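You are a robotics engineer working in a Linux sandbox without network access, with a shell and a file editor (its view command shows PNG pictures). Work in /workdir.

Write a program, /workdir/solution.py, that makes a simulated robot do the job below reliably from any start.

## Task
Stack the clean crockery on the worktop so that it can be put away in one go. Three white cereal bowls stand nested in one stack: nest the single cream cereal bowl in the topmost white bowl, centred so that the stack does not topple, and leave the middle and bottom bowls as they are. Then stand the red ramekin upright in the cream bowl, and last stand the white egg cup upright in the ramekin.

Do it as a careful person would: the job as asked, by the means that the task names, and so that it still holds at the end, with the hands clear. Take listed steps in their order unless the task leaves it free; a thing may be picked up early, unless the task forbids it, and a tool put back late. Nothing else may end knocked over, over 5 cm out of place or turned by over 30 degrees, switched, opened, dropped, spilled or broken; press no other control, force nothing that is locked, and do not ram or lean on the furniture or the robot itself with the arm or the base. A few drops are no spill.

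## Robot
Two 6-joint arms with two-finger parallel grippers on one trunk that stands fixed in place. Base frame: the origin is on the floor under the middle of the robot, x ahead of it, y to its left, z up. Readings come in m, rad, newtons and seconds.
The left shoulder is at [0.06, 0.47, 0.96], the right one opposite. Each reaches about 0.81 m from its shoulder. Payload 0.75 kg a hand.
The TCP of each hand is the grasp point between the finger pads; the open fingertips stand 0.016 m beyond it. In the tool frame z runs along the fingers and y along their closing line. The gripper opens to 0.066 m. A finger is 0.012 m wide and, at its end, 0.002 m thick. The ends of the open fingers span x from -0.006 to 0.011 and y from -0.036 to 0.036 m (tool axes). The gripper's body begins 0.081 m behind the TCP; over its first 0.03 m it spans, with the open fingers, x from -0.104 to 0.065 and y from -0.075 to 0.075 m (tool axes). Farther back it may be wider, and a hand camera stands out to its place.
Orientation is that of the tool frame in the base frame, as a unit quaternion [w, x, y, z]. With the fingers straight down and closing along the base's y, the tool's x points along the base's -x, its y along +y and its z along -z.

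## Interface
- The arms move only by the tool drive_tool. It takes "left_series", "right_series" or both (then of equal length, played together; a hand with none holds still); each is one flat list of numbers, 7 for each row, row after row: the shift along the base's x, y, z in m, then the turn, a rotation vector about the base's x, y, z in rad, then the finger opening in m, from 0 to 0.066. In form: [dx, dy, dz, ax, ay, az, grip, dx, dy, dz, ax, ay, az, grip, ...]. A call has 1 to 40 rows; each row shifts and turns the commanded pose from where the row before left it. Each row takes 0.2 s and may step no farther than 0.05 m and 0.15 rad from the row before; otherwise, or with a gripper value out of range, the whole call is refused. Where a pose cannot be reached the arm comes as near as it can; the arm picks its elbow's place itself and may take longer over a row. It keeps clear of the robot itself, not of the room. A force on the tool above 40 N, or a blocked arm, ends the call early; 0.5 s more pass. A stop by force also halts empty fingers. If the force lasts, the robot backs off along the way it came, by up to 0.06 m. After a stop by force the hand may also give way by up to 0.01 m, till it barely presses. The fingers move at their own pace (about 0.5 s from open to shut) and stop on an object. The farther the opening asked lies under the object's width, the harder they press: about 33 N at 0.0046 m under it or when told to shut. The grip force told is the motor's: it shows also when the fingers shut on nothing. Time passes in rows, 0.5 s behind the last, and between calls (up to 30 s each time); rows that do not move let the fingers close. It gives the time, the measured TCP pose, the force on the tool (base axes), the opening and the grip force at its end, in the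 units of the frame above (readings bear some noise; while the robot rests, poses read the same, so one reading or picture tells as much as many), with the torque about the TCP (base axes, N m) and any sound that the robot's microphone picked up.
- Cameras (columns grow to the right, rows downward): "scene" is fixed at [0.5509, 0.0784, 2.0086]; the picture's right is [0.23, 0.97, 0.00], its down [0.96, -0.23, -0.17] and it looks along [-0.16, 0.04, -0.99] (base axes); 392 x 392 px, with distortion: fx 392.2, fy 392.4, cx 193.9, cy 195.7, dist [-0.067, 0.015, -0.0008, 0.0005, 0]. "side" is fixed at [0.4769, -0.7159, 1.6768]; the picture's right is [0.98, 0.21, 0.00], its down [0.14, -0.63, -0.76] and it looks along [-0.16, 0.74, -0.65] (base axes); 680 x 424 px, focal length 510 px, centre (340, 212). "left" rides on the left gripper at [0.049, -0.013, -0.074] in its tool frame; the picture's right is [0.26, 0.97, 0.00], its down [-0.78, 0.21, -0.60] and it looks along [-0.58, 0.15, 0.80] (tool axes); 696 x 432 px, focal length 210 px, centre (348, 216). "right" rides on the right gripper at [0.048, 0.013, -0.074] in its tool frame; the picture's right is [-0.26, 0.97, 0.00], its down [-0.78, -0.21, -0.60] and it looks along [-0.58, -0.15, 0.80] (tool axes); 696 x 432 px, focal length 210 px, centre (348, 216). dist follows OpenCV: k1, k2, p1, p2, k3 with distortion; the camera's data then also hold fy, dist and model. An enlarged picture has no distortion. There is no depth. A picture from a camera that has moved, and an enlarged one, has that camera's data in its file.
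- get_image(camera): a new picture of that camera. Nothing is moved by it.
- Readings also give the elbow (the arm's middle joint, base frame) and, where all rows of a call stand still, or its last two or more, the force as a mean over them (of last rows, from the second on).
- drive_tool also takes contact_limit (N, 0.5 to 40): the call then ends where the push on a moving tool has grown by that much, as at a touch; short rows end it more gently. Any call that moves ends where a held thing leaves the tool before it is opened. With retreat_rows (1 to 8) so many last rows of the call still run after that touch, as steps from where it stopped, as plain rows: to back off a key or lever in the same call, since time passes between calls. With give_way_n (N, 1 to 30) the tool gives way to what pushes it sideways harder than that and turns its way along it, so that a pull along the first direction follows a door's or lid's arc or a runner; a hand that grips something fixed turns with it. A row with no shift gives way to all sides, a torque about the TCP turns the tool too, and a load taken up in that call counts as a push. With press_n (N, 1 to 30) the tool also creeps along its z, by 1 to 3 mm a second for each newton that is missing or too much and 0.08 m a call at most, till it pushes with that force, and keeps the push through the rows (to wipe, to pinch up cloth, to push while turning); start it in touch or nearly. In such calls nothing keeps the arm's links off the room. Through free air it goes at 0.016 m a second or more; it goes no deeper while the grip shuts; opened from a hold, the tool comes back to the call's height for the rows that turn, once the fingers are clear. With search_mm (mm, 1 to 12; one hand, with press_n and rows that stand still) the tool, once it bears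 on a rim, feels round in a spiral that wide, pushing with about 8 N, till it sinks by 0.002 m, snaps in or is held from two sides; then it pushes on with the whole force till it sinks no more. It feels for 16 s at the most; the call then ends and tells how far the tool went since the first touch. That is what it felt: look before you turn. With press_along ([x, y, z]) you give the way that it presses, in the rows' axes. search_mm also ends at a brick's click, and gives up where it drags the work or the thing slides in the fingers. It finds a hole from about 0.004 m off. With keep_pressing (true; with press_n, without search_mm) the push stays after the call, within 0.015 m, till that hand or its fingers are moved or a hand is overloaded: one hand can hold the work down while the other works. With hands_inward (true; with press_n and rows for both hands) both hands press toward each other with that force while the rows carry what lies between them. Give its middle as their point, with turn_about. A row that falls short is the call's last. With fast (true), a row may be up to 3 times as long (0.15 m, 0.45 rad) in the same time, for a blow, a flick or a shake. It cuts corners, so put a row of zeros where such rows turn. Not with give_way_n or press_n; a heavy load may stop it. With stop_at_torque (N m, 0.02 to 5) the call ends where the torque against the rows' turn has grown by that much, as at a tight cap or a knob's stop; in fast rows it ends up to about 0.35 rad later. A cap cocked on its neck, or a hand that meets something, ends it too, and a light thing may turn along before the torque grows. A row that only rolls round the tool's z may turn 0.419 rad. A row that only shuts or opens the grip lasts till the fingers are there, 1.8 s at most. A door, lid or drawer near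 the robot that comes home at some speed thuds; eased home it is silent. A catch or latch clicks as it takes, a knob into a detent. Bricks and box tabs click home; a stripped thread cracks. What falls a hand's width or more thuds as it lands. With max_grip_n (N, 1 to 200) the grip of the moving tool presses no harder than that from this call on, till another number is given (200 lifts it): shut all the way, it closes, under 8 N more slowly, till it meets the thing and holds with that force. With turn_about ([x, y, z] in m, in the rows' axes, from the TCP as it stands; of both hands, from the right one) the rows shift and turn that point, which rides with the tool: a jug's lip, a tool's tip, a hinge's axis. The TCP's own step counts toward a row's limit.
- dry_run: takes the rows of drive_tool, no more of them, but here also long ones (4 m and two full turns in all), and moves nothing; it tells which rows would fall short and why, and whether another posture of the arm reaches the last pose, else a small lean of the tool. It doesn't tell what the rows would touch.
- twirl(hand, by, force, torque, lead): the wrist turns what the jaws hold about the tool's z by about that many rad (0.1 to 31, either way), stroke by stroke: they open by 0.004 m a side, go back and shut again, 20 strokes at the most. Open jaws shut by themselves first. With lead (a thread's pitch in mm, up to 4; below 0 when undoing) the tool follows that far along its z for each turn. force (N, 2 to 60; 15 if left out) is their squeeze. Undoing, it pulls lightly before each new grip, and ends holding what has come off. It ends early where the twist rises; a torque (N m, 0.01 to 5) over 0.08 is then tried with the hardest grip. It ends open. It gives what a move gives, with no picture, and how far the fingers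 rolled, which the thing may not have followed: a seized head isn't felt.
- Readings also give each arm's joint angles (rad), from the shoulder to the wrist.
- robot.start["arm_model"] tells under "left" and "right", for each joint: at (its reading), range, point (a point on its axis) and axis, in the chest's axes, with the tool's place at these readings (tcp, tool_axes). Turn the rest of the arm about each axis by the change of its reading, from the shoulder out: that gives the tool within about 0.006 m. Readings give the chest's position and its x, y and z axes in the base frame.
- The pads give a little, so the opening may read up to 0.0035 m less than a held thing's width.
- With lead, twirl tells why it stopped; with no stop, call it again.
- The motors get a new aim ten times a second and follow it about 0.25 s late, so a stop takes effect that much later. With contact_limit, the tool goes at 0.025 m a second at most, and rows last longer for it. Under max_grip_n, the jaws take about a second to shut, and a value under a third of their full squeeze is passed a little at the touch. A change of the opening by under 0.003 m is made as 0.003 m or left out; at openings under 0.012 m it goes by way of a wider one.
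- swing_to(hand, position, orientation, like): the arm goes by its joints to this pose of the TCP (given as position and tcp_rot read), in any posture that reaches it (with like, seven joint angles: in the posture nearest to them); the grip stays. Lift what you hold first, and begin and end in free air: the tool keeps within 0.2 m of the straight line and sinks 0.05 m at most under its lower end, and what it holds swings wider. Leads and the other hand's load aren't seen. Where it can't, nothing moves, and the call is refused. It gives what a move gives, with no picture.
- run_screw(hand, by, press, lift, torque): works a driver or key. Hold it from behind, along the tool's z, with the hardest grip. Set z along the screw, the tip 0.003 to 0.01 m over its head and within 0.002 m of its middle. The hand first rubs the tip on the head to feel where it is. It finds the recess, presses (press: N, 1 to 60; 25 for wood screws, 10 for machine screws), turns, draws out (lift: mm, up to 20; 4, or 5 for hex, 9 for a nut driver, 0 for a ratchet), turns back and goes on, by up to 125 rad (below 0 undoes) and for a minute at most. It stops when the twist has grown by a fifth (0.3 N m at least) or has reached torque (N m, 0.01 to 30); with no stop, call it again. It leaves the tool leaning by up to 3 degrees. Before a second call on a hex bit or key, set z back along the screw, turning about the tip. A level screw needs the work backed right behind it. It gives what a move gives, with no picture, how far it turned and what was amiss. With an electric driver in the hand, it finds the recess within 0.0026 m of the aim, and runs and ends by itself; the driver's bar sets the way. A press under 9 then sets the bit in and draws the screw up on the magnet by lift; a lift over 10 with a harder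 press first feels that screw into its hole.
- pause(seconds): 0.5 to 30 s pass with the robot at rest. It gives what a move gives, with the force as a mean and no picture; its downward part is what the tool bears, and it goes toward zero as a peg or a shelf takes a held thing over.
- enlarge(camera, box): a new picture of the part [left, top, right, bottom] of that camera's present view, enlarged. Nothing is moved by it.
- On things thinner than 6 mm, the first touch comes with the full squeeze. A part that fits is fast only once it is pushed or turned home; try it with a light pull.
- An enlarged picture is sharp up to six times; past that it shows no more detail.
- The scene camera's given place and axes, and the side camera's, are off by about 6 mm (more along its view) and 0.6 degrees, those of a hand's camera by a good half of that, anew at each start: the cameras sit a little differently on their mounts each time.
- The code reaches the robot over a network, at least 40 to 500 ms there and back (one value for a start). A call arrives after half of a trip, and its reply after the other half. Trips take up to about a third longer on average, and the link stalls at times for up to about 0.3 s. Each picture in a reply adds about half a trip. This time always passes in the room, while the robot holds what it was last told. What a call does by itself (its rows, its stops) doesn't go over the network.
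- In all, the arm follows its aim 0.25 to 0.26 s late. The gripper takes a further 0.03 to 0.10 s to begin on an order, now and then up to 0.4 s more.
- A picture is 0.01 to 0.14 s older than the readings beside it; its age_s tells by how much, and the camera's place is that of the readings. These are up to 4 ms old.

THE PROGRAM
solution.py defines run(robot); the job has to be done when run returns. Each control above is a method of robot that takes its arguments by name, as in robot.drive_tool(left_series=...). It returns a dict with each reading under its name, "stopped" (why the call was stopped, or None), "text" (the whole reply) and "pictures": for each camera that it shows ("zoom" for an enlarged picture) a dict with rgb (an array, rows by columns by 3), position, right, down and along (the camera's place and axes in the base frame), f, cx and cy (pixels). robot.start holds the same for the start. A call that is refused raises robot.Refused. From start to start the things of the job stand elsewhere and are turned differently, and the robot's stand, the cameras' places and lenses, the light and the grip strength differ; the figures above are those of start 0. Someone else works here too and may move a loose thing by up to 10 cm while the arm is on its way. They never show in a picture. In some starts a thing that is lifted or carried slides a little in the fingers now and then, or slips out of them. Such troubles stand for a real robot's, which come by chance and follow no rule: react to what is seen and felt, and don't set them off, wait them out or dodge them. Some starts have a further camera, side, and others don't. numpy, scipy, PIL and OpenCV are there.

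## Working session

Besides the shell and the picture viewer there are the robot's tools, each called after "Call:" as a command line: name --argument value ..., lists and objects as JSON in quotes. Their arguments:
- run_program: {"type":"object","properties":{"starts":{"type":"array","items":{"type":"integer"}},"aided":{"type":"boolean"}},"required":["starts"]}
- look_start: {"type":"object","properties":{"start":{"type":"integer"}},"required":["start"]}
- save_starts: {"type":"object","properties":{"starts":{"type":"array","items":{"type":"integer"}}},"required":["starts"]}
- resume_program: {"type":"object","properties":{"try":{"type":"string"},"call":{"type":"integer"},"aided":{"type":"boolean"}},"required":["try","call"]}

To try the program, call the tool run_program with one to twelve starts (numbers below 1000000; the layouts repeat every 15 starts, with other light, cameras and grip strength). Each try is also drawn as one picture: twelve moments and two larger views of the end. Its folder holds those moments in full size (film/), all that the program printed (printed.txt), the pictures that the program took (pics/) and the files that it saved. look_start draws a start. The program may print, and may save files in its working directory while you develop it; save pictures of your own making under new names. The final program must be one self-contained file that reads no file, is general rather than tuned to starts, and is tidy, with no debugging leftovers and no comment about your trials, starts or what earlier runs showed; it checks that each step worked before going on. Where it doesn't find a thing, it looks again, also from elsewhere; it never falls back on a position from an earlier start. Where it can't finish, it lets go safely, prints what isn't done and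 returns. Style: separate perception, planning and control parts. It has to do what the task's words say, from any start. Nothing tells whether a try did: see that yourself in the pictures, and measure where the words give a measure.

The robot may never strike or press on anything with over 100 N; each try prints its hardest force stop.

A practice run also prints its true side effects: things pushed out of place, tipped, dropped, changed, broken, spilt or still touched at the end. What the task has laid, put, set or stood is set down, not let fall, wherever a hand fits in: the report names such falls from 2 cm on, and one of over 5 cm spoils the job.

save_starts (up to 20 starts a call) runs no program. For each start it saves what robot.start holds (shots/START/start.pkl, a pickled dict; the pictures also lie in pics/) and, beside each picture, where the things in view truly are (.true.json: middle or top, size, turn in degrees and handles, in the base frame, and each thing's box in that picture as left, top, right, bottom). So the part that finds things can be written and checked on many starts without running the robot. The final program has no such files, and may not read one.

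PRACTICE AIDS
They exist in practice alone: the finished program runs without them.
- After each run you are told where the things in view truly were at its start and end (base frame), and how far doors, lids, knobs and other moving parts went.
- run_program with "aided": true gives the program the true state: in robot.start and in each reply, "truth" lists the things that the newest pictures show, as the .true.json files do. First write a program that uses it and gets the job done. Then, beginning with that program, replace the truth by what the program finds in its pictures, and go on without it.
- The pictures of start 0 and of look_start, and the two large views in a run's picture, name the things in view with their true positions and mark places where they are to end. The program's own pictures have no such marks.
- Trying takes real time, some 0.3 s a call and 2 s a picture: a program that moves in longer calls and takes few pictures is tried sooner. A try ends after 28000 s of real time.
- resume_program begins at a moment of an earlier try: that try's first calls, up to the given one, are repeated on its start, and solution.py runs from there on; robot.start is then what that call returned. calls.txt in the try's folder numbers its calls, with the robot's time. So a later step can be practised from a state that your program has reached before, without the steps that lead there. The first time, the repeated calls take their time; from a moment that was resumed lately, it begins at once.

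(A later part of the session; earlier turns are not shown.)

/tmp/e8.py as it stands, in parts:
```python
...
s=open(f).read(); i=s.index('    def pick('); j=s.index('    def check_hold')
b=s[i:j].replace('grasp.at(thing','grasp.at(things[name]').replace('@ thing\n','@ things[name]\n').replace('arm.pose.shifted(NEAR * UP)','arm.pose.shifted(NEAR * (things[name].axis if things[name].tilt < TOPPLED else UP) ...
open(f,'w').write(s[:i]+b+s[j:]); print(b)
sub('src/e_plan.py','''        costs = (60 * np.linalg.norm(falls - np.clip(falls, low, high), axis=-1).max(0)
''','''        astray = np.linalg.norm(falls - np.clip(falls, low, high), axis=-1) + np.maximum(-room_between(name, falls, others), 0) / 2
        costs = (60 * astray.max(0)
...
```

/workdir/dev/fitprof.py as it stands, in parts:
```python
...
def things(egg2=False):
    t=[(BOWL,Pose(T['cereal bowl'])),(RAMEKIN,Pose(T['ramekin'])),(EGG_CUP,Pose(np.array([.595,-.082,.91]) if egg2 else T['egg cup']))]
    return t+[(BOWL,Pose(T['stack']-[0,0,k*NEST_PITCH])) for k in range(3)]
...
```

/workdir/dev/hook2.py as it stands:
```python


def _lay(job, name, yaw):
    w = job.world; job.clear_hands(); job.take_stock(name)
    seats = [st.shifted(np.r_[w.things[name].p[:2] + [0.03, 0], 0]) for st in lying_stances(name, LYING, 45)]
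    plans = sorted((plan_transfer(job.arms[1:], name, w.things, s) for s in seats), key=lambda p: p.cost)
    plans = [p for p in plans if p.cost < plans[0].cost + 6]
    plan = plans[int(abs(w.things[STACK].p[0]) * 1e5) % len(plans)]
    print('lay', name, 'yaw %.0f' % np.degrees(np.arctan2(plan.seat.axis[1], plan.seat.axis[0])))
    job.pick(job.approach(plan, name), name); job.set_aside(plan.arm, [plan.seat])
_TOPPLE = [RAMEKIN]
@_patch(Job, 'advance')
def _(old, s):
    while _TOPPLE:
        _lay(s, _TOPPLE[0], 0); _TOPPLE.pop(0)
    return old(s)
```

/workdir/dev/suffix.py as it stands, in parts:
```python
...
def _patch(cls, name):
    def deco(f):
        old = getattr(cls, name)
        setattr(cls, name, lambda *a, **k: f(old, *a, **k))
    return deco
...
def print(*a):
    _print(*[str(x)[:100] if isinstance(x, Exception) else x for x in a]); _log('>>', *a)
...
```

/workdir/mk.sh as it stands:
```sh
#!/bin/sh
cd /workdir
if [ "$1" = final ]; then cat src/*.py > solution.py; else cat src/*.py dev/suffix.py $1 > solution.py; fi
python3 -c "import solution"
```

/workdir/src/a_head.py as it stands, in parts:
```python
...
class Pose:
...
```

```bash
cd /workdir; sed -i 's/lying_stances(name, LYING, \([0-9]*\))/tilted_stances(name, LYING, \1)/' dev/hook1.py dev/hook2.py
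cat > dev/hook3.py <<'E'


_run2 = run
class _Started:
    def __init__(s, robot):
        s.r = robot; s.start = dict(robot.start); s.Refused = robot.Refused
        s.start['pictures'] = {c: robot.get_image(camera=c)['pictures'][c] for c in ('scene', 'left', 'right')}
    def __getattr__(s, n): return getattr(s.r, n)
@_patch(Job, '__init__')
def _(old, s, robot):
    old(s, robot); w = s.world
    w.things = {STACK: Pose(np.array([0.547, -0.039, 0.91])), BOWL: Pose(np.array([0.5448, -0.0385, 0.9846])), EGG_CUP: Pose(np.array([0.5766, -0.2645, 0.91])), RAMEKIN: Pose(np.array([0.4393, -0.1848, 0.9428]))}
    w.pile = [STACK, BOWL]; w.places_seen = [p.p[:2] for p in w.things.values()] + [np.array([0.4, -0.4])]
def run(robot): _run2(_Started(robot))
E
grep -m1 survey runs/019_start101/dev.txt | cut -c1-200; ./mk.sh dev/hook3.py
```

```text
P1 survey missing [] {'white': [547.0, -39.0, 0], 'cream': [612.0, 217.0, 0], 'ramek': [443.0, -183.0, 0], 'egg c': [577.0, -264.0, 0]} ['TRUE [594. 227. 944.] tilt 0', 'TRUE [ 427. -175.  933.] tilt 
```

Call:
resume_program --try "019_start101" --call 55 --aided true

```text
start 101: the program ran to its end; ended at 388 s after 131 calls; force stops 0; side effects: none; picture: runs/020_start101/film.png
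truly, at the start (base frame, m): cereal bowl middle [0.594, 0.227, 0.944], turned -173.0 degrees; cereal bowl top [0.529, -0.03, 0.967], turned -90.0 degrees; ramekin middle [0.427, -0.175, 0.933], turned -169.0 degrees; bowl top [0.594, 0.227, 0.918], turned -173.0 degrees; egg cup middle [0.559, -0.254, 0.941], turned -90.0 degrees; ramekin top [0.427, -0.175, 0.918], turned -169.0 degrees; right hotplate lid middle [0.617, 0.625, 0.904], turned to -0.0 degrees (shut 0.0, open 88.0)
truly, at the end (base frame, m): cereal bowl middle [0.528, -0.03, 1.018], turned 165.0 degrees; cereal bowl top [0.529, -0.03, 0.967], turned -90.0 degrees; ramekin middle [0.528, -0.03, 1.022], turned -146.0 degrees; bowl top [0.528, -0.03, 0.992], turned 165.0 degrees; egg cup middle [0.527, -0.029, 1.038], turned -71.0 degrees; ramekin top [0.529, -0.031, 1.007], turned -146.0 degrees; right hotplate lid middle [0.617, 0.625, 0.904], turned to -0.0 degrees (shut 0.0, open 88.0)
truly, parts that move: right hotplate lid turns from 0 (shut) to 88 (open) degrees: -0 at the start, -0 to -0 on the way, -0 at the end; right unit top drawer slides from 0 (shut) to 420 (open) mm: 0 at the start, 0 to 0 on the way, 0 at the end; salt mill head turns from 0 (shut) to 360 (open) degrees: 0 at the start, 0 to 0 on the way, 0 at the end; right unit middle drawer slides from 0 (shut) to 420 (open) mm: 0 at the start, 0 to 0 on the way, 0 at the end
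t158 PICK ramekin right cost 13.4 depth 18 skew -30
t177 slid [ 2.2  0.6 -2.2] [-3.1  6.  -1.2] depth 22.0
Setback: the ramekin can't be set down as it is held
t212 PICK ramekin right cost 12.2 depth 18 skew 30
t277 PICK egg cup right cost 3.6 depth 18 skew -45
Setback: right arm: stopped in row 10 (right hand): the held thing left the tool; the commanded pose is now t
t315 PICK egg cup right cost 3.6 depth 18 skew -45
t334 slid [ 10.7  -0.2 -10.6] [ 0.9 -2.3  0.9] depth 33.0
Setback: the egg cup doesn't stand in the pile as it should
Done: all is stacked.
end t388 calls 129 pictures 54 cpu 73
```

```bash
cd /workdir; grep -v '^   #' runs/020_start101/dev.txt | cut -c1-250
```

```text
P1 survey missing ['ramekin'] {'egg c': [577.0, -265.0, 0]} ['TRUE [ 473. -129.  953.] tilt 39', 'TRUE [ 559. -254.  941.] tilt 0']
P2 survey missing ['ramekin'] {} ['TRUE [ 473. -129.  953.] tilt 39']
P3 locate True white 0.65/60 cream 0.95/36 fits 9 offset [ 7.9 -3.3  0.4] change [ 7.9 -3.3  0.4] twist [-1.8 -0.1 -3.4] 
P3 survey missing [] {'ramek': [483.0, -137.0, 38]} ['TRUE [ 473. -129.  953.] tilt 39']
P4 locate True ramek 0.85/153 fits 1 offset [11.3  3.7  1.5] change [3.4 7.  1.1] twist [-1.8 -0.2 -3.4] 
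>> t158 PICK ramekin right cost 13.4 depth 18 skew -30
P5 locate True ramek 0.87/187 fits 1 offset [7.5 5.  2. ] change [-3.8  1.3  0.6] twist [-1.8 -0.3 -3.4] 
P6 locate True ramek 0.90/200 fits 1 offset [7.1 5.4 2.5] change [-0.3  0.4  0.4] twist [-1.8 -0.3 -3.4] 
P7 locate True ramek 0.84/274 fits 1 offset [7.8 5.2 2.4] change [ 0.6 -0.2 -0.1] twist [-1.8 -0.3 -3.4] 
P8 grip True ramek 0.78/180 fits 1 centre [ 480.6 -135.6  954. ] tilt 40.2 slid [-1.8  0.9 -0.6] [3.2 1.2 0.1] depth 18.5 TRUE [ 470. -129.  954.] tilt 41
P9 grip True ramek 0.82/180 fits 1 centre [ 466.  -156.4  979.8] tilt 37.5 slid [ 1.  -0.  -0.4] [-1.9  4.3 -0.5] depth 19.3 TRUE [ 457. -150.  979.] tilt 38
P10 grip True ramek 0.86/192 fits 6 centre [ 476.  -149.1  975.8] tilt 7.3 slid [ 2.2  0.6 -2.2] [-3.1  6.  -1.2] depth 22.0 TRUE [ 468. -149.  971.] tilt 9
>> Setback: the ramekin can't be set down as it is held
P11 grip True ramek 0.86/200 fits 1 centre [ 477.1 -148.5  975.4] tilt 7.8 slid [-0.2 -0.2  1.4] [0.7 1.  0.5] depth 20.6 TRUE [ 468. -148.  971.] tilt 9
P12 grip True ramek 0.85/190 fits 1 centre [ 480.4 -152.1  961.6] tilt 0.4 slid [-0.2  0.   0.5] [0.3 0.3 0.2] depth 20.1 TRUE [ 471. -153.  956.] tilt 2
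P13 grip True ramek 0.85/192 fits 1 centre [ 480.7 -150.   947.5] tilt 0.3 slid [-0.1 -0.   0.3] [0.3 0.3 0.2] depth 19.7 TRUE [ 471. -151.  942.] tilt 2
P14 locate True ramek 0.90/215 fits 1 offset [ 6.2  2.9 -1.1] change [-1.6 -2.3 -3.5] twist [-3.1 -0.4 -3.4] 
P15 survey missing [] {'ramek': [485.0, -162.0, 0], 'egg c': [577.0, -264.0, 0]} ['TRUE [ 471. -150.  933.] tilt 0', 'TRUE [ 559. -254.  941.] tilt 0']
P16 locate True ramek 0.80/218 fits 5 offset [15.4 -5.3 -4.8] change [ 9.2 -8.2 -3.8] twist [-2.6  0.1 -3.4] 
>> t212 PICK ramekin right cost 12.2 depth 18 skew 30
P17 locate True ramek 0.80/253 fits 1 offset [15.5 -4.6 -4. ] change [0.1 0.7 0.8] twist [-2.6  0.2 -3.4] 
P18 locate True ramek 0.87/237 fits 1 offset [14.4 -4.  -3.1] change [-1.1  0.6  0.9] twist [-2.6 -0.1 -3.4] 
P19 locate True ramek 0.85/247 fits 1 offset [14.1 -4.2 -2.7] change [-0.3 -0.2  0.5] twist [-2.6 -0.1 -3.4] 
P20 grip True ramek 0.85/184 fits 1 centre [ 483.4 -163.8  934.2] tilt 1.6 slid [ 1.4  0.6 -0.7] [ 2.1 -0.4  0.1] depth 18.5 TRUE [ 469. -152.  934.] tilt 2
P21 grip True ramek 0.84/182 fits 1 centre [ 481.7 -164.1  965.1] tilt 1.7 slid [-0.   0.1 -0. ] [-1.7 -0.1  1. ] depth 18.5 TRUE [ 468. -153.  965.] tilt 2
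P22 grip True ramek 0.85/184 fits 1 centre [ 510.3 -195.8  978.7] tilt 0.7 slid [-0.  0. -0.] [-0.  -0.1  0. ] depth 18.5 TRUE [ 497. -185.  979.] tilt 1
P23 grip True ramek 0.85/187 fits 1 centre [ 543.   -43.9 1112.3] tilt 12.7 slid [-0.  -0.1 -0.1] [ 0.2 -0.2 -0.1] depth 18.6 TRUE [ 529.  -32. 1112.] tilt 13
P23 locate True white 0.00/0 cream 1.00/72 fits 1 offset [15.6 -1.  -3.5] change [ 1.5  3.2 -0.8] twist [-2.7 -0.4 -3.4] 
P24 grip True ramek 0.86/182 fits 1 centre [ 542.1  -39.2 1069.2] tilt 7.0 slid [-0.  -0.1  0.1] [-0.   0.  -0.1] depth 18.6 TRUE [ 526.  -31. 1069.] tilt 7
P24 locate True white 0.98/10 cream 0.92/71 fits 1 offset [16.2 -2.1 -3.3] change [ 0.5 -1.1  0.2] twist [-2.8 -0.5 -3.4] 
P25 grip True ramek 0.84/184 fits 1 centre [ 544.1  -41.6 1047. ] tilt 3.7 slid [0.1 0.  0.1] [0.  0.3 0. ] depth 18.4 TRUE [ 528.  -33. 1046.] tilt 3
P25 locate True white 0.86/27 cream 0.85/65 fits 1 offset [16.2 -2.4 -3.5] change [ 0.  -0.2 -0.2] twist [-2.9 -0.6 -3.4] 
P26 grip True ramek 0.76/184 fits 1 centre [ 541.9  -38.9 1035.6] tilt 2.9 slid [-0.   0.1 -0.1] [ 0. -0.  0.] depth 18.5 TRUE [ 526.  -30. 1035.] tilt 2
P26 locate True white 0.83/42 cream 0.76/87 fits 9 offset [16.4 -2.9 -3.4] change [ 0.2 -0.5  0.1] twist [-2.9 -0.5 -3.4] 
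P27 grip True ramek 0.73/182 fits 1 centre [ 544.   -39.2 1032.9] tilt 2.6 slid [0. 0. 0.] [-0.1  0.1  0.1] depth 18.4 TRUE [ 528.  -29. 1033.] tilt 2
P27 locate True white 0.83/43 cream 0.79/78 fits 9 offset [16.5 -2.7 -3.3] change [0.1 0.2 0.1] twist [-2.9 -0.5 -3.4] 
P28 grip True ramek 0.71/154 fits 1 centre [ 545.1  -40.4 1025.5] tilt 1.6 slid [-0.  0. -0.] [ 0. -0. -0.] depth 18.4 TRUE [ 528.  -31. 1025.] tilt 1
P28 locate True white 0.85/49 cream 0.90/66 fits 1 offset [16.4 -2.6 -3.1] change [-0.1  0.1  0.3] twist [-2.9 -0.6 -3.4] 
P29 locate True white 0.00/0 cream 0.95/124 fits 1 offset [16.  -1.9 -3.4] change [-0.5  0.7 -0.3] twist [-2.7 -0.6 -3.4] 
P29 measure True ramek 0.68/252 fits 4 centre [ 545.   -38.9 1024. ] tilt 1.7 off seat [ 0.9 -0.4  1. ] TRUE [ 528.  -29. 1022.] tilt 1
P30 locate True white 0.00/0 cream 0.99/122 fits 1 offset [15.4 -1.4 -3.5] change [-0.6  0.5 -0.1] twist [-2.6 -0.6 -3.4] 
P30 measure True ramek 0.70/138 fits 4 centre [ 545.5  -38.7 1024.3] tilt 1.8 off seat [ 1.3 -0.6  1.2] TRUE [ 528.  -29. 1022.] tilt 1
P31 survey missing [] {'egg c': [577.0, -264.0, 0]} ['TRUE [ 559. -254.  941.] tilt 0']
P32 locate True egg c 1.00/70 fits 1 offset [17.3 -2.4 -1.8] change [ 1.9 -1.   1.7] twist [-2.5 -0.8 -3.4] 
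>> t277 PICK egg cup right cost 3.6 depth 18 skew -45
P33 locate True egg c 0.97/94 fits 1 offset [16.7 -1.4 -1. ] change [-0.6  1.   0.8] twist [-2.5 -0.8 -3.4] 
P34 locate True egg c 0.98/92 fits 1 offset [16.4 -1.1 -0.7] change [-0.3  0.3  0.3] twist [-2.5 -0.9 -3.4] 
P35 locate True egg c 0.93/140 fits 1 offset [15.8  0.   0.1] change [-0.6  1.1  0.8] twist [-2.4 -0.9 -3.4] 
P36 locate True egg c 0.96/118 fits 1 offset [15.7 -0.   0.6] change [-0.1 -0.1  0.4] twist [-2.3 -0.9 -3.4] 
P37 grip True egg c 0.97/98 fits 1 centre [ 577.2 -265.2  941.2] tilt 1.5 slid [-0.   0.3  0. ] [-0.9  0.6 -1. ] depth 16.6 TRUE [ 559. -254.  941.] tilt 0
>> Setback: right arm: stopped in row 10 (right hand): the held thing left the tool; the commanded pose is now the measured one
P38 survey missing [] {'egg c': [576.0, -267.0, 0]} ['TRUE [ 558. -256.  941.] tilt 0']
P39 locate True egg c 1.00/66 fits 1 offset [19.6 -3.8  1.7] change [ 3.9 -3.8  1.1] twist [-2.3 -1.  -3.4] 
>> t315 PICK egg cup right cost 3.6 depth 18 skew -45
P40 locate True egg c 0.98/94 fits 1 offset [19.5 -2.9  2.2] change [-0.1  0.9  0.6] twist [-2.3 -1.  -3.4] 
P41 locate True egg c 0.98/137 fits 1 offset [19.1 -1.9  2.9] change [-0.4  1.   0.7] twist [-2.2 -1.3 -3.4] 
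P42 grip True egg c 0.95/116 fits 1 centre [ 576.9 -267.   940.9] tilt 0.9 slid [ 0.2 -0.7 -0.4] [-0.8  0.1 -0.8] depth 17.8 TRUE [ 559. -255.  941.] tilt 0
P43 grip True egg c 0.95/119 fits 1 centre [ 577.9 -266.1  972.6] tilt 1.8 slid [-0. -0.  0.] [-0.  -0.1 -0. ] depth 17.8 TRUE [ 560. -255.  973.] tilt 1
P44 grip True egg c 0.96/116 fits 1 centre [ 546.7 -207.2  982. ] tilt 0.8 slid [ 0. -0. -0.] [0.  0.1 0. ] depth 17.9 TRUE [ 525. -196.  979.] tilt 1
P45 grip True egg c 0.97/94 fits 6 centre [ 544.6  -38.2 1146.9] tilt 2.0 slid [ 10.7  -0.2 -10.6] [ 0.9 -2.3  0.9] depth 33.0 TRUE [ 523.  -31. 1145.] tilt 2
P45 locate True cream 1.00/58 ramek 1.00/58 fits 1 offset [14.8 -3.9 -0. ] change [-4.3 -2.  -2.9] twist [-2.3 -1.1 -3.4] 
P46 grip True egg c 0.97/87 fits 1 centre [ 544.7  -39.5 1096. ] tilt 2.7 slid [-0.  -0.   0.1] [ 0. -0.  0.] depth 32.9 TRUE [ 527.  -29. 1100.] tilt 3
P46 locate True cream 1.00/74 ramek 0.98/77 fits 1 offset [14.1 -2.5  3.1] change [-0.7  1.4  3.1] twist [-2.5 -1.2 -3.4] 
P47 grip True egg c 0.90/56 fits 1 centre [ 545.   -39.7 1070.5] tilt 0.4 slid [ 0.1 -0.  -0.1] [-0.  0. -0.] depth 33.0 TRUE [ 528.  -30. 1071.] tilt 0
P47 locate True cream 1.00/134 ramek 1.00/80 fits 1 offset [14.  -2.4  4.3] change [-0.1  0.1  1.1] twist [-2.7 -1.5 -3.4] 
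P48 grip True egg c 0.90/42 fits 1 centre [ 546.2  -38.1 1058.4] tilt 0.0 slid [-0.1  0.   0. ] [ 0.  -0.1 -0. ] depth 32.9 TRUE [ 530.  -28. 1057.] tilt 0
P48 locate True cream 0.99/186 ramek 1.00/101 fits 1 offset [13.8 -2.1  3.7] change [-0.2  0.2 -0.5] twist [-2.9 -1.8 -3.4] 
P49 grip True egg c 0.94/42 fits 1 centre [ 546.9  -39.3 1044.2] tilt 0.6 slid [-0.   0.  -0.1] [-0.  -0.2 -0. ] depth 32.9 TRUE [ 530.  -30. 1044.] tilt 1
P49 locate True cream 1.00/222 ramek 0.94/126 fits 1 offset [13.3 -1.9  4.4] change [-0.5  0.2  0.7] twist [-3.1 -2.1 -3.4] 
P50 locate True cream 1.00/146 ramek 0.92/193 fits 1 offset [13.1 -1.7  3.1] change [-0.2  0.2 -1.4] twist [-3.1 -2.2 -3.4] 
P50 measure False egg c 0.74/38 fits 4 centre [ 546.5  -39.1 1044.9] tilt 0.3 off seat [ 0.4 -0.2  4.7] TRUE [ 527.  -29. 1038.] tilt 1
P51 locate True cream 1.00/130 ramek 0.91/170 fits 1 offset [12.  -1.6  2.5] change [-1.1  0.1 -0.6] twist [-3.1 -2.3 -3.4] 
P51 measure False egg c 0.71/33 fits 4 centre [ 546.5  -39.1 1044.9] tilt 0.3 off seat [ 0.4 -0.2  4.7] TRUE [ 527.  -29. 1038.] tilt 1
>> Setback: the egg cup doesn't stand in the pile as it should
P52 survey missing ['egg cup'] {} ['TRUE [ 527.  -29. 1038.] tilt 1']
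P53 survey missing ['egg cup'] {} ['TRUE [ 527.  -29. 1038.] tilt 1']
P54 locate True cream 0.99/120 ramek 0.84/146 fits 1 offset [14.6  1.6 -1.6] change [ 2.6  3.2 -4.1] twist [-2.9 -2.  -3.4] 
P54 measure True egg c 0.91/28 fits 1 centre [ 543.   -37.7 1039.2] tilt 1.3 off seat [-2.4  0.8 -1.1] TRUE [ 527.  -29. 1038.] tilt 1
>> Done: all is stacked.
>> end t388 calls 129 pictures 54 cpu 73
```

View /workdir/runs/020_start101/film.png

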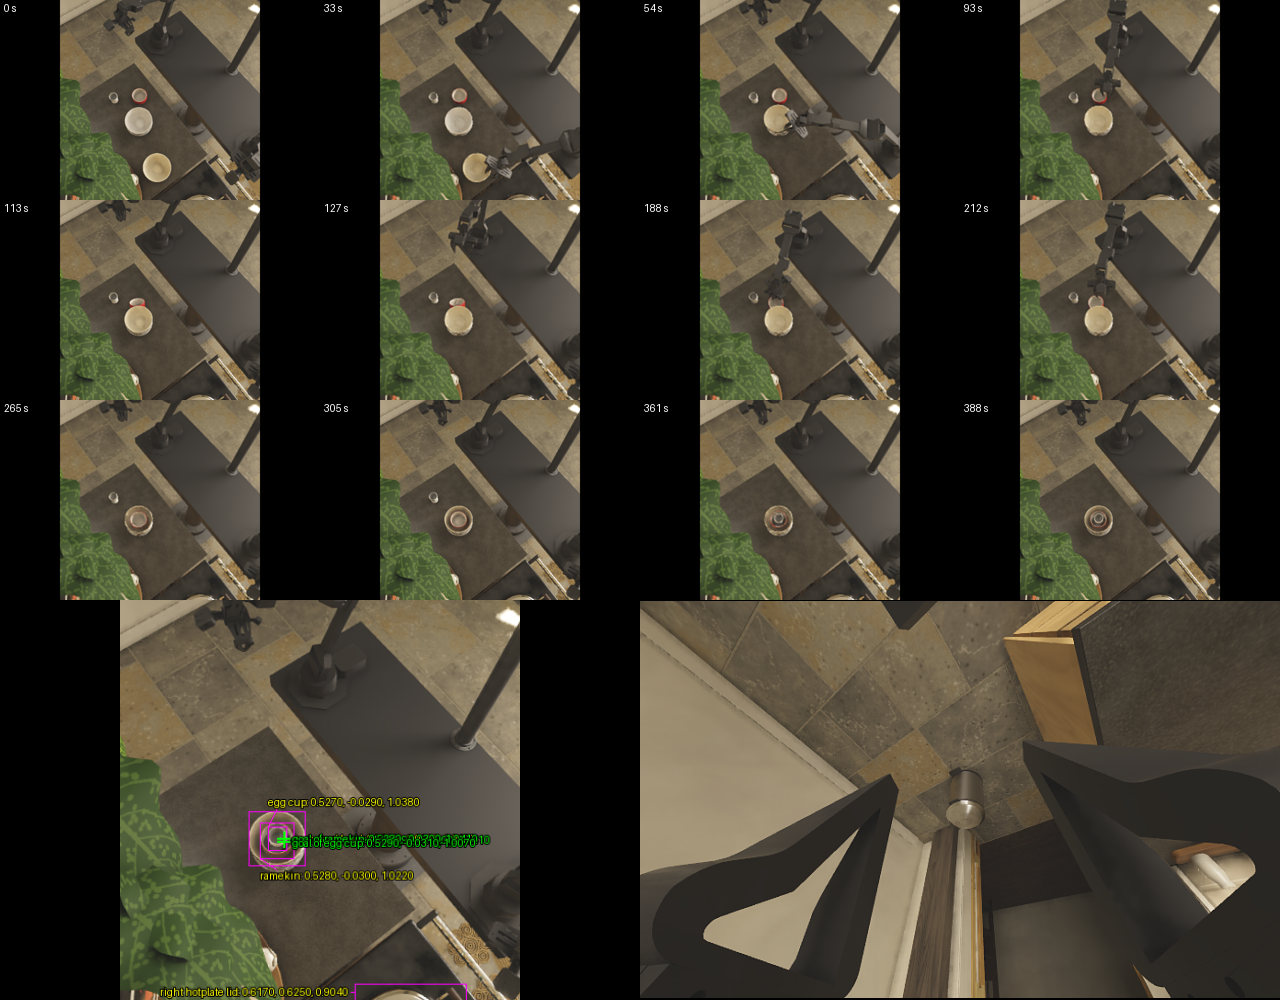

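```bash
cd /workdir; cp -r src dev/src_v6; cat src/*.py > /tmp/all.py; awk 'length>120{print FILENAME": "FNR": "length}' src/*.py | wc -l; awk 'length>128{print FILENAME":"FNR": "length}' src/*.py; python3 -m pyflakes /tmp/all.py 2>&1 | head -3; python3 - <<'E'
import ast,collections,re
s=open('/tmp/all.py').read(); t=ast.parse(s)
defs=set()
for n in ast.walk(t):
    if isinstance(n,(ast.FunctionDef,ast.ClassDef)): defs.add(n.name)
    if isinstance(n,ast.Name) and isinstance(n.ctx,ast.Store): defs.add(n.id)
    if isinstance(n,ast.Attribute) and isinstance(n.ctx,ast.Store): defs.add(n.attr)
    if isinstance(n,ast.alias): defs.add(n.name)
use=collections.Counter()
for n in ast.walk(t):
    if isinstance(n,ast.Name) and isinstance(n.ctx,ast.Load): use[n.id]+=1
    if isinstance(n,ast.Attribute) and isinstance(n.ctx,ast.Load): use[n.attr]+=1
print([d for d in defs if not use[d]])
for f in ast.walk(t):
    if isinstance(f,ast.FunctionDef):
        loads={n.id for n in ast.walk(f) if isinstance(n,ast.Name) and isinstance(n.ctx,ast.Load)}
        st={n.id for n in ast.walk(f) if isinstance(n,ast.Name) and isinstance(n.ctx,ast.Store)}|{a.arg for a in f.args.args}
        u=st-loads-{'_','self'}
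        if u: print(f.name,u)
E
cat dev/t8.py
```

```text
39
src/b_models.py:104: 133
src/c_vision.py:312: 131
src/c_vision.py:317: 130
src/c_vision.py:364: 130
src/d_survey.py:227: 134
src/e_plan.py:118: 130
src/e_plan.py:196: 136
src/e_plan.py:261: 131
src/f_arm.py:121: 130
python3.13: No module named pyflakes
['__init__', 'numpy', '_', 'run', '__matmul__']
from lib import *
cam=sys.argv[1]; out=[]
for i in range(40):
    s=pickle.load(open(f'/workdir/shots/{i}/start.pkl','rb'))
    if cam not in s['pictures']: continue
    v=View(s['pictures'][cam])
    T=truth_poses(json.load(open(f'/workdir/shots/{i}/pics/000_scene.true.json'))['things']); t0=time.time()
    F=find_things(v,ORDER,{},False,[])
    out.append(f'{i}:'+'/'.join((f'{np.linalg.norm(F[n].p-T[n].p)*1e3:.0f}' if n in F else '-') for n in SHAPES))
print(' '.join(out),'%.1f'%(time.time()-t0))
```

```bash
cd /workdir; cat > /tmp/fix.py <<'E'
def sub(f,a,b):
    f='src/'+f; s=open(f).read(); assert s.count(a)==1,(f,a,s.count(a)); open(f,'w').write(s.replace(a,b))
E
awk 'length>120{print substr(FILENAME,5,1)":"FNR":"$0}' src/*.py
```

```text
b:81:RAMEKIN_SECTION = [(0, 0), (39.3, 0), (42.4, 1.5), (42.9, 8), (43.2, 22), (43.5, 36), (44.3, 39), (44.7, 43), (43.6, 45.3),
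b:104:FINGER_ROOT = [(x, y, z) for y in (6, 26.5) for x, z in ((19, -37), (26.5, -45.5), (28.5, -51), (26, -57), (-25, -54), (-19.5, -37))]
b:124:    weights = np.array([[(1 - a) * (1 - b), a * (1 - b), (1 - a) * b, a * b] for a in np.linspace(0, 1, 5) for b in (0, 1)])
c:25:            self.blurs[blur] = image, [cv2.Sobel(image, cv2.CV_32F, *order, scale=-blur / 8) for order in ((1, 0), (0, 1))]
c:189:    along and about the axes of a pivot, which lies level on a thing's top unless given. A held thing moves with the camera.
c:196:        self.pivots = {name: pivots.get(name) or Pose(pose.outward(SHAPES[name].height * UP)) for name, pose in beliefs.items()}
c:206:        """A thing's visible edges. Seen at a flat angle, the worktop may shine brighter than a thing that lies on it."""
c:284:        return shift_scores(self.view, points[near], normals[near], outline.kinds[near], shifts @ self.beliefs[CAMERA].R, 2.5)
c:302:        return self.best_of([{**self.beliefs, moving: self.beliefs[moving].shifted(shifts[k] * (-1 if moving == CAMERA else 1))}
c:310:        turns = np.radians(list(itertools.product(range(-12, 13, 4), range(-swing, swing + 1, 5), range(-twist, twist + 1, 3))))
c:312:        scores = np.concatenate([self.scores({**self.beliefs, name: pose}, name, np.outer(slides, pivot.axis)) for pose in turned])
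c:317:        return max((self.fit({**self.beliefs, name: pose}, [name], (8, 6, 4, 3)) for pose in likely), key=lambda fit: fit.quality)
c:352:            matches.append((np.clip(strength / 0.5, 0, 1) * np.clip(2 - np.abs(offsets) / scale, 0, 1))[view.shows(pixels)])
c:364:        found = best_shifts(view, mount.inward(points), normals @ mount.R, np.full(len(points), FAINT), shifts, 1.7, count, costs)
d:95:    doubts = {CAMERA: doubt(1e-4, 0.01), name: np.r_[0.01, 0.01, 0.006 if is_propped(pose) else 0.002, turn_doubt(pose)]}
d:107:    """Whether the colours at a fitted place suit the thing: white or cream against the neutral worktop, or a red wall."""
d:158:    """Places within an area where one of the things could be stood: clear of the others, and bare worktop in the picture.
d:167:        odd = (np.abs(np.log((colours + 10) / (bare + 10))).max(1) > 0.45) | (np.abs(warmth(colours) - warmth(bare)) > 0.12)
d:172:    places = np.reshape([place for place in places[room_between(name, places, others) > 0.025] if is_bare(place)], (-1, 3))
d:173:    merits = np.minimum(room_between(name, places, others), 0.06) - 2 * np.hypot(places[:, 0], np.abs(places[:, 1]) + 0.47)
d:180:LEEWAY = {BOWL: (0.006, 0.006, np.radians(5)), RAMEKIN: (0.012, 0.007, np.radians(7)), EGG_CUP: (0.017, 0.008, np.radians(10))}
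d:227:        """Whether a far sighting is to be believed: not a long way from the thing's last place, nor where a close look has failed."""
d:236:        found = find_things(view, names, known, focus, lambda name, pose: focus is not None or self.is_credible(name, pose))
d:262:        tilted = {name: self.things[name] for name in names if name not in self.pile and self.things[name].tilt > UPRIGHT}
d:269:                fit = max(fit, fitter.fit(fitter.search(name, CAMERA, span).poses, names, (4, 3)), key=lambda f: f.quality)
d:289:        """Measures how the held thing sits. It may slide along the fingers, swing between them and twist as they shut."""
e:118:        rim, pile = (view.shows(view.pixels(camera.inward(points))) for points in (circle(shape.radius, shape.height, 72), edges))
e:168:    """The cost of letting a thing go over a seat at each lift and yaw, with the tool at that pose in the thing's frame."""
e:196:    options = [(grasp.cost + sight @ weights, arm, grasp) for arm in arms for grasp, sight in zip(GRASPS[name], sight_costs(arm, name))]
e:248:    """The pose to which a held thing is carried low before it is raised to its place. If it slipped there, it would land
e:261:        astray = np.linalg.norm(falls - np.clip(falls, low, high), axis=-1) + np.maximum(-room_between(name, falls, others), 0) / 2
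e:273:    """An arm and a pose in which its camera sees a point from that far, clear of the fingers, at one of those slants."""
e:297:        courses = [[]] + [[(share if goal.p[2] > start.p[2] else 1 - share, top)] for share in (0.8, 0.6, 0.4, 0.2)] + courses
f:56:        """The reading at a pose. Where the arm is too short for that, the tool leans about the foot of what it holds."""
f:57:        return self.kinematics.within_reach(Pose(*self.as_read_many(pose.p, pose.R)), self.grip.p if self.held else np.zeros(3))
f:117:        upper, fore = self.kinematics.UPPER_ARM * np.sin(angles[1]), self.kinematics.FOREARM * np.sin(angles[1] + angles[2])
f:121:        """Follows a path from the present reading. The command allows for the sag, and for the slack of a joint that reverses."""
g:11:    LOOKOUTS = [(0.55, -0.3), (0.55, 0.0), (0.55, 0.25), (0.35, 0.2), (0.35, -0.1), (0.35, -0.4), (0.68, -0.35), (0.68, -0.1)]
g:189:        """Takes the held thing away from the worktop's edges. If it has slid far down the fingers, it is to be taken anew."""
```

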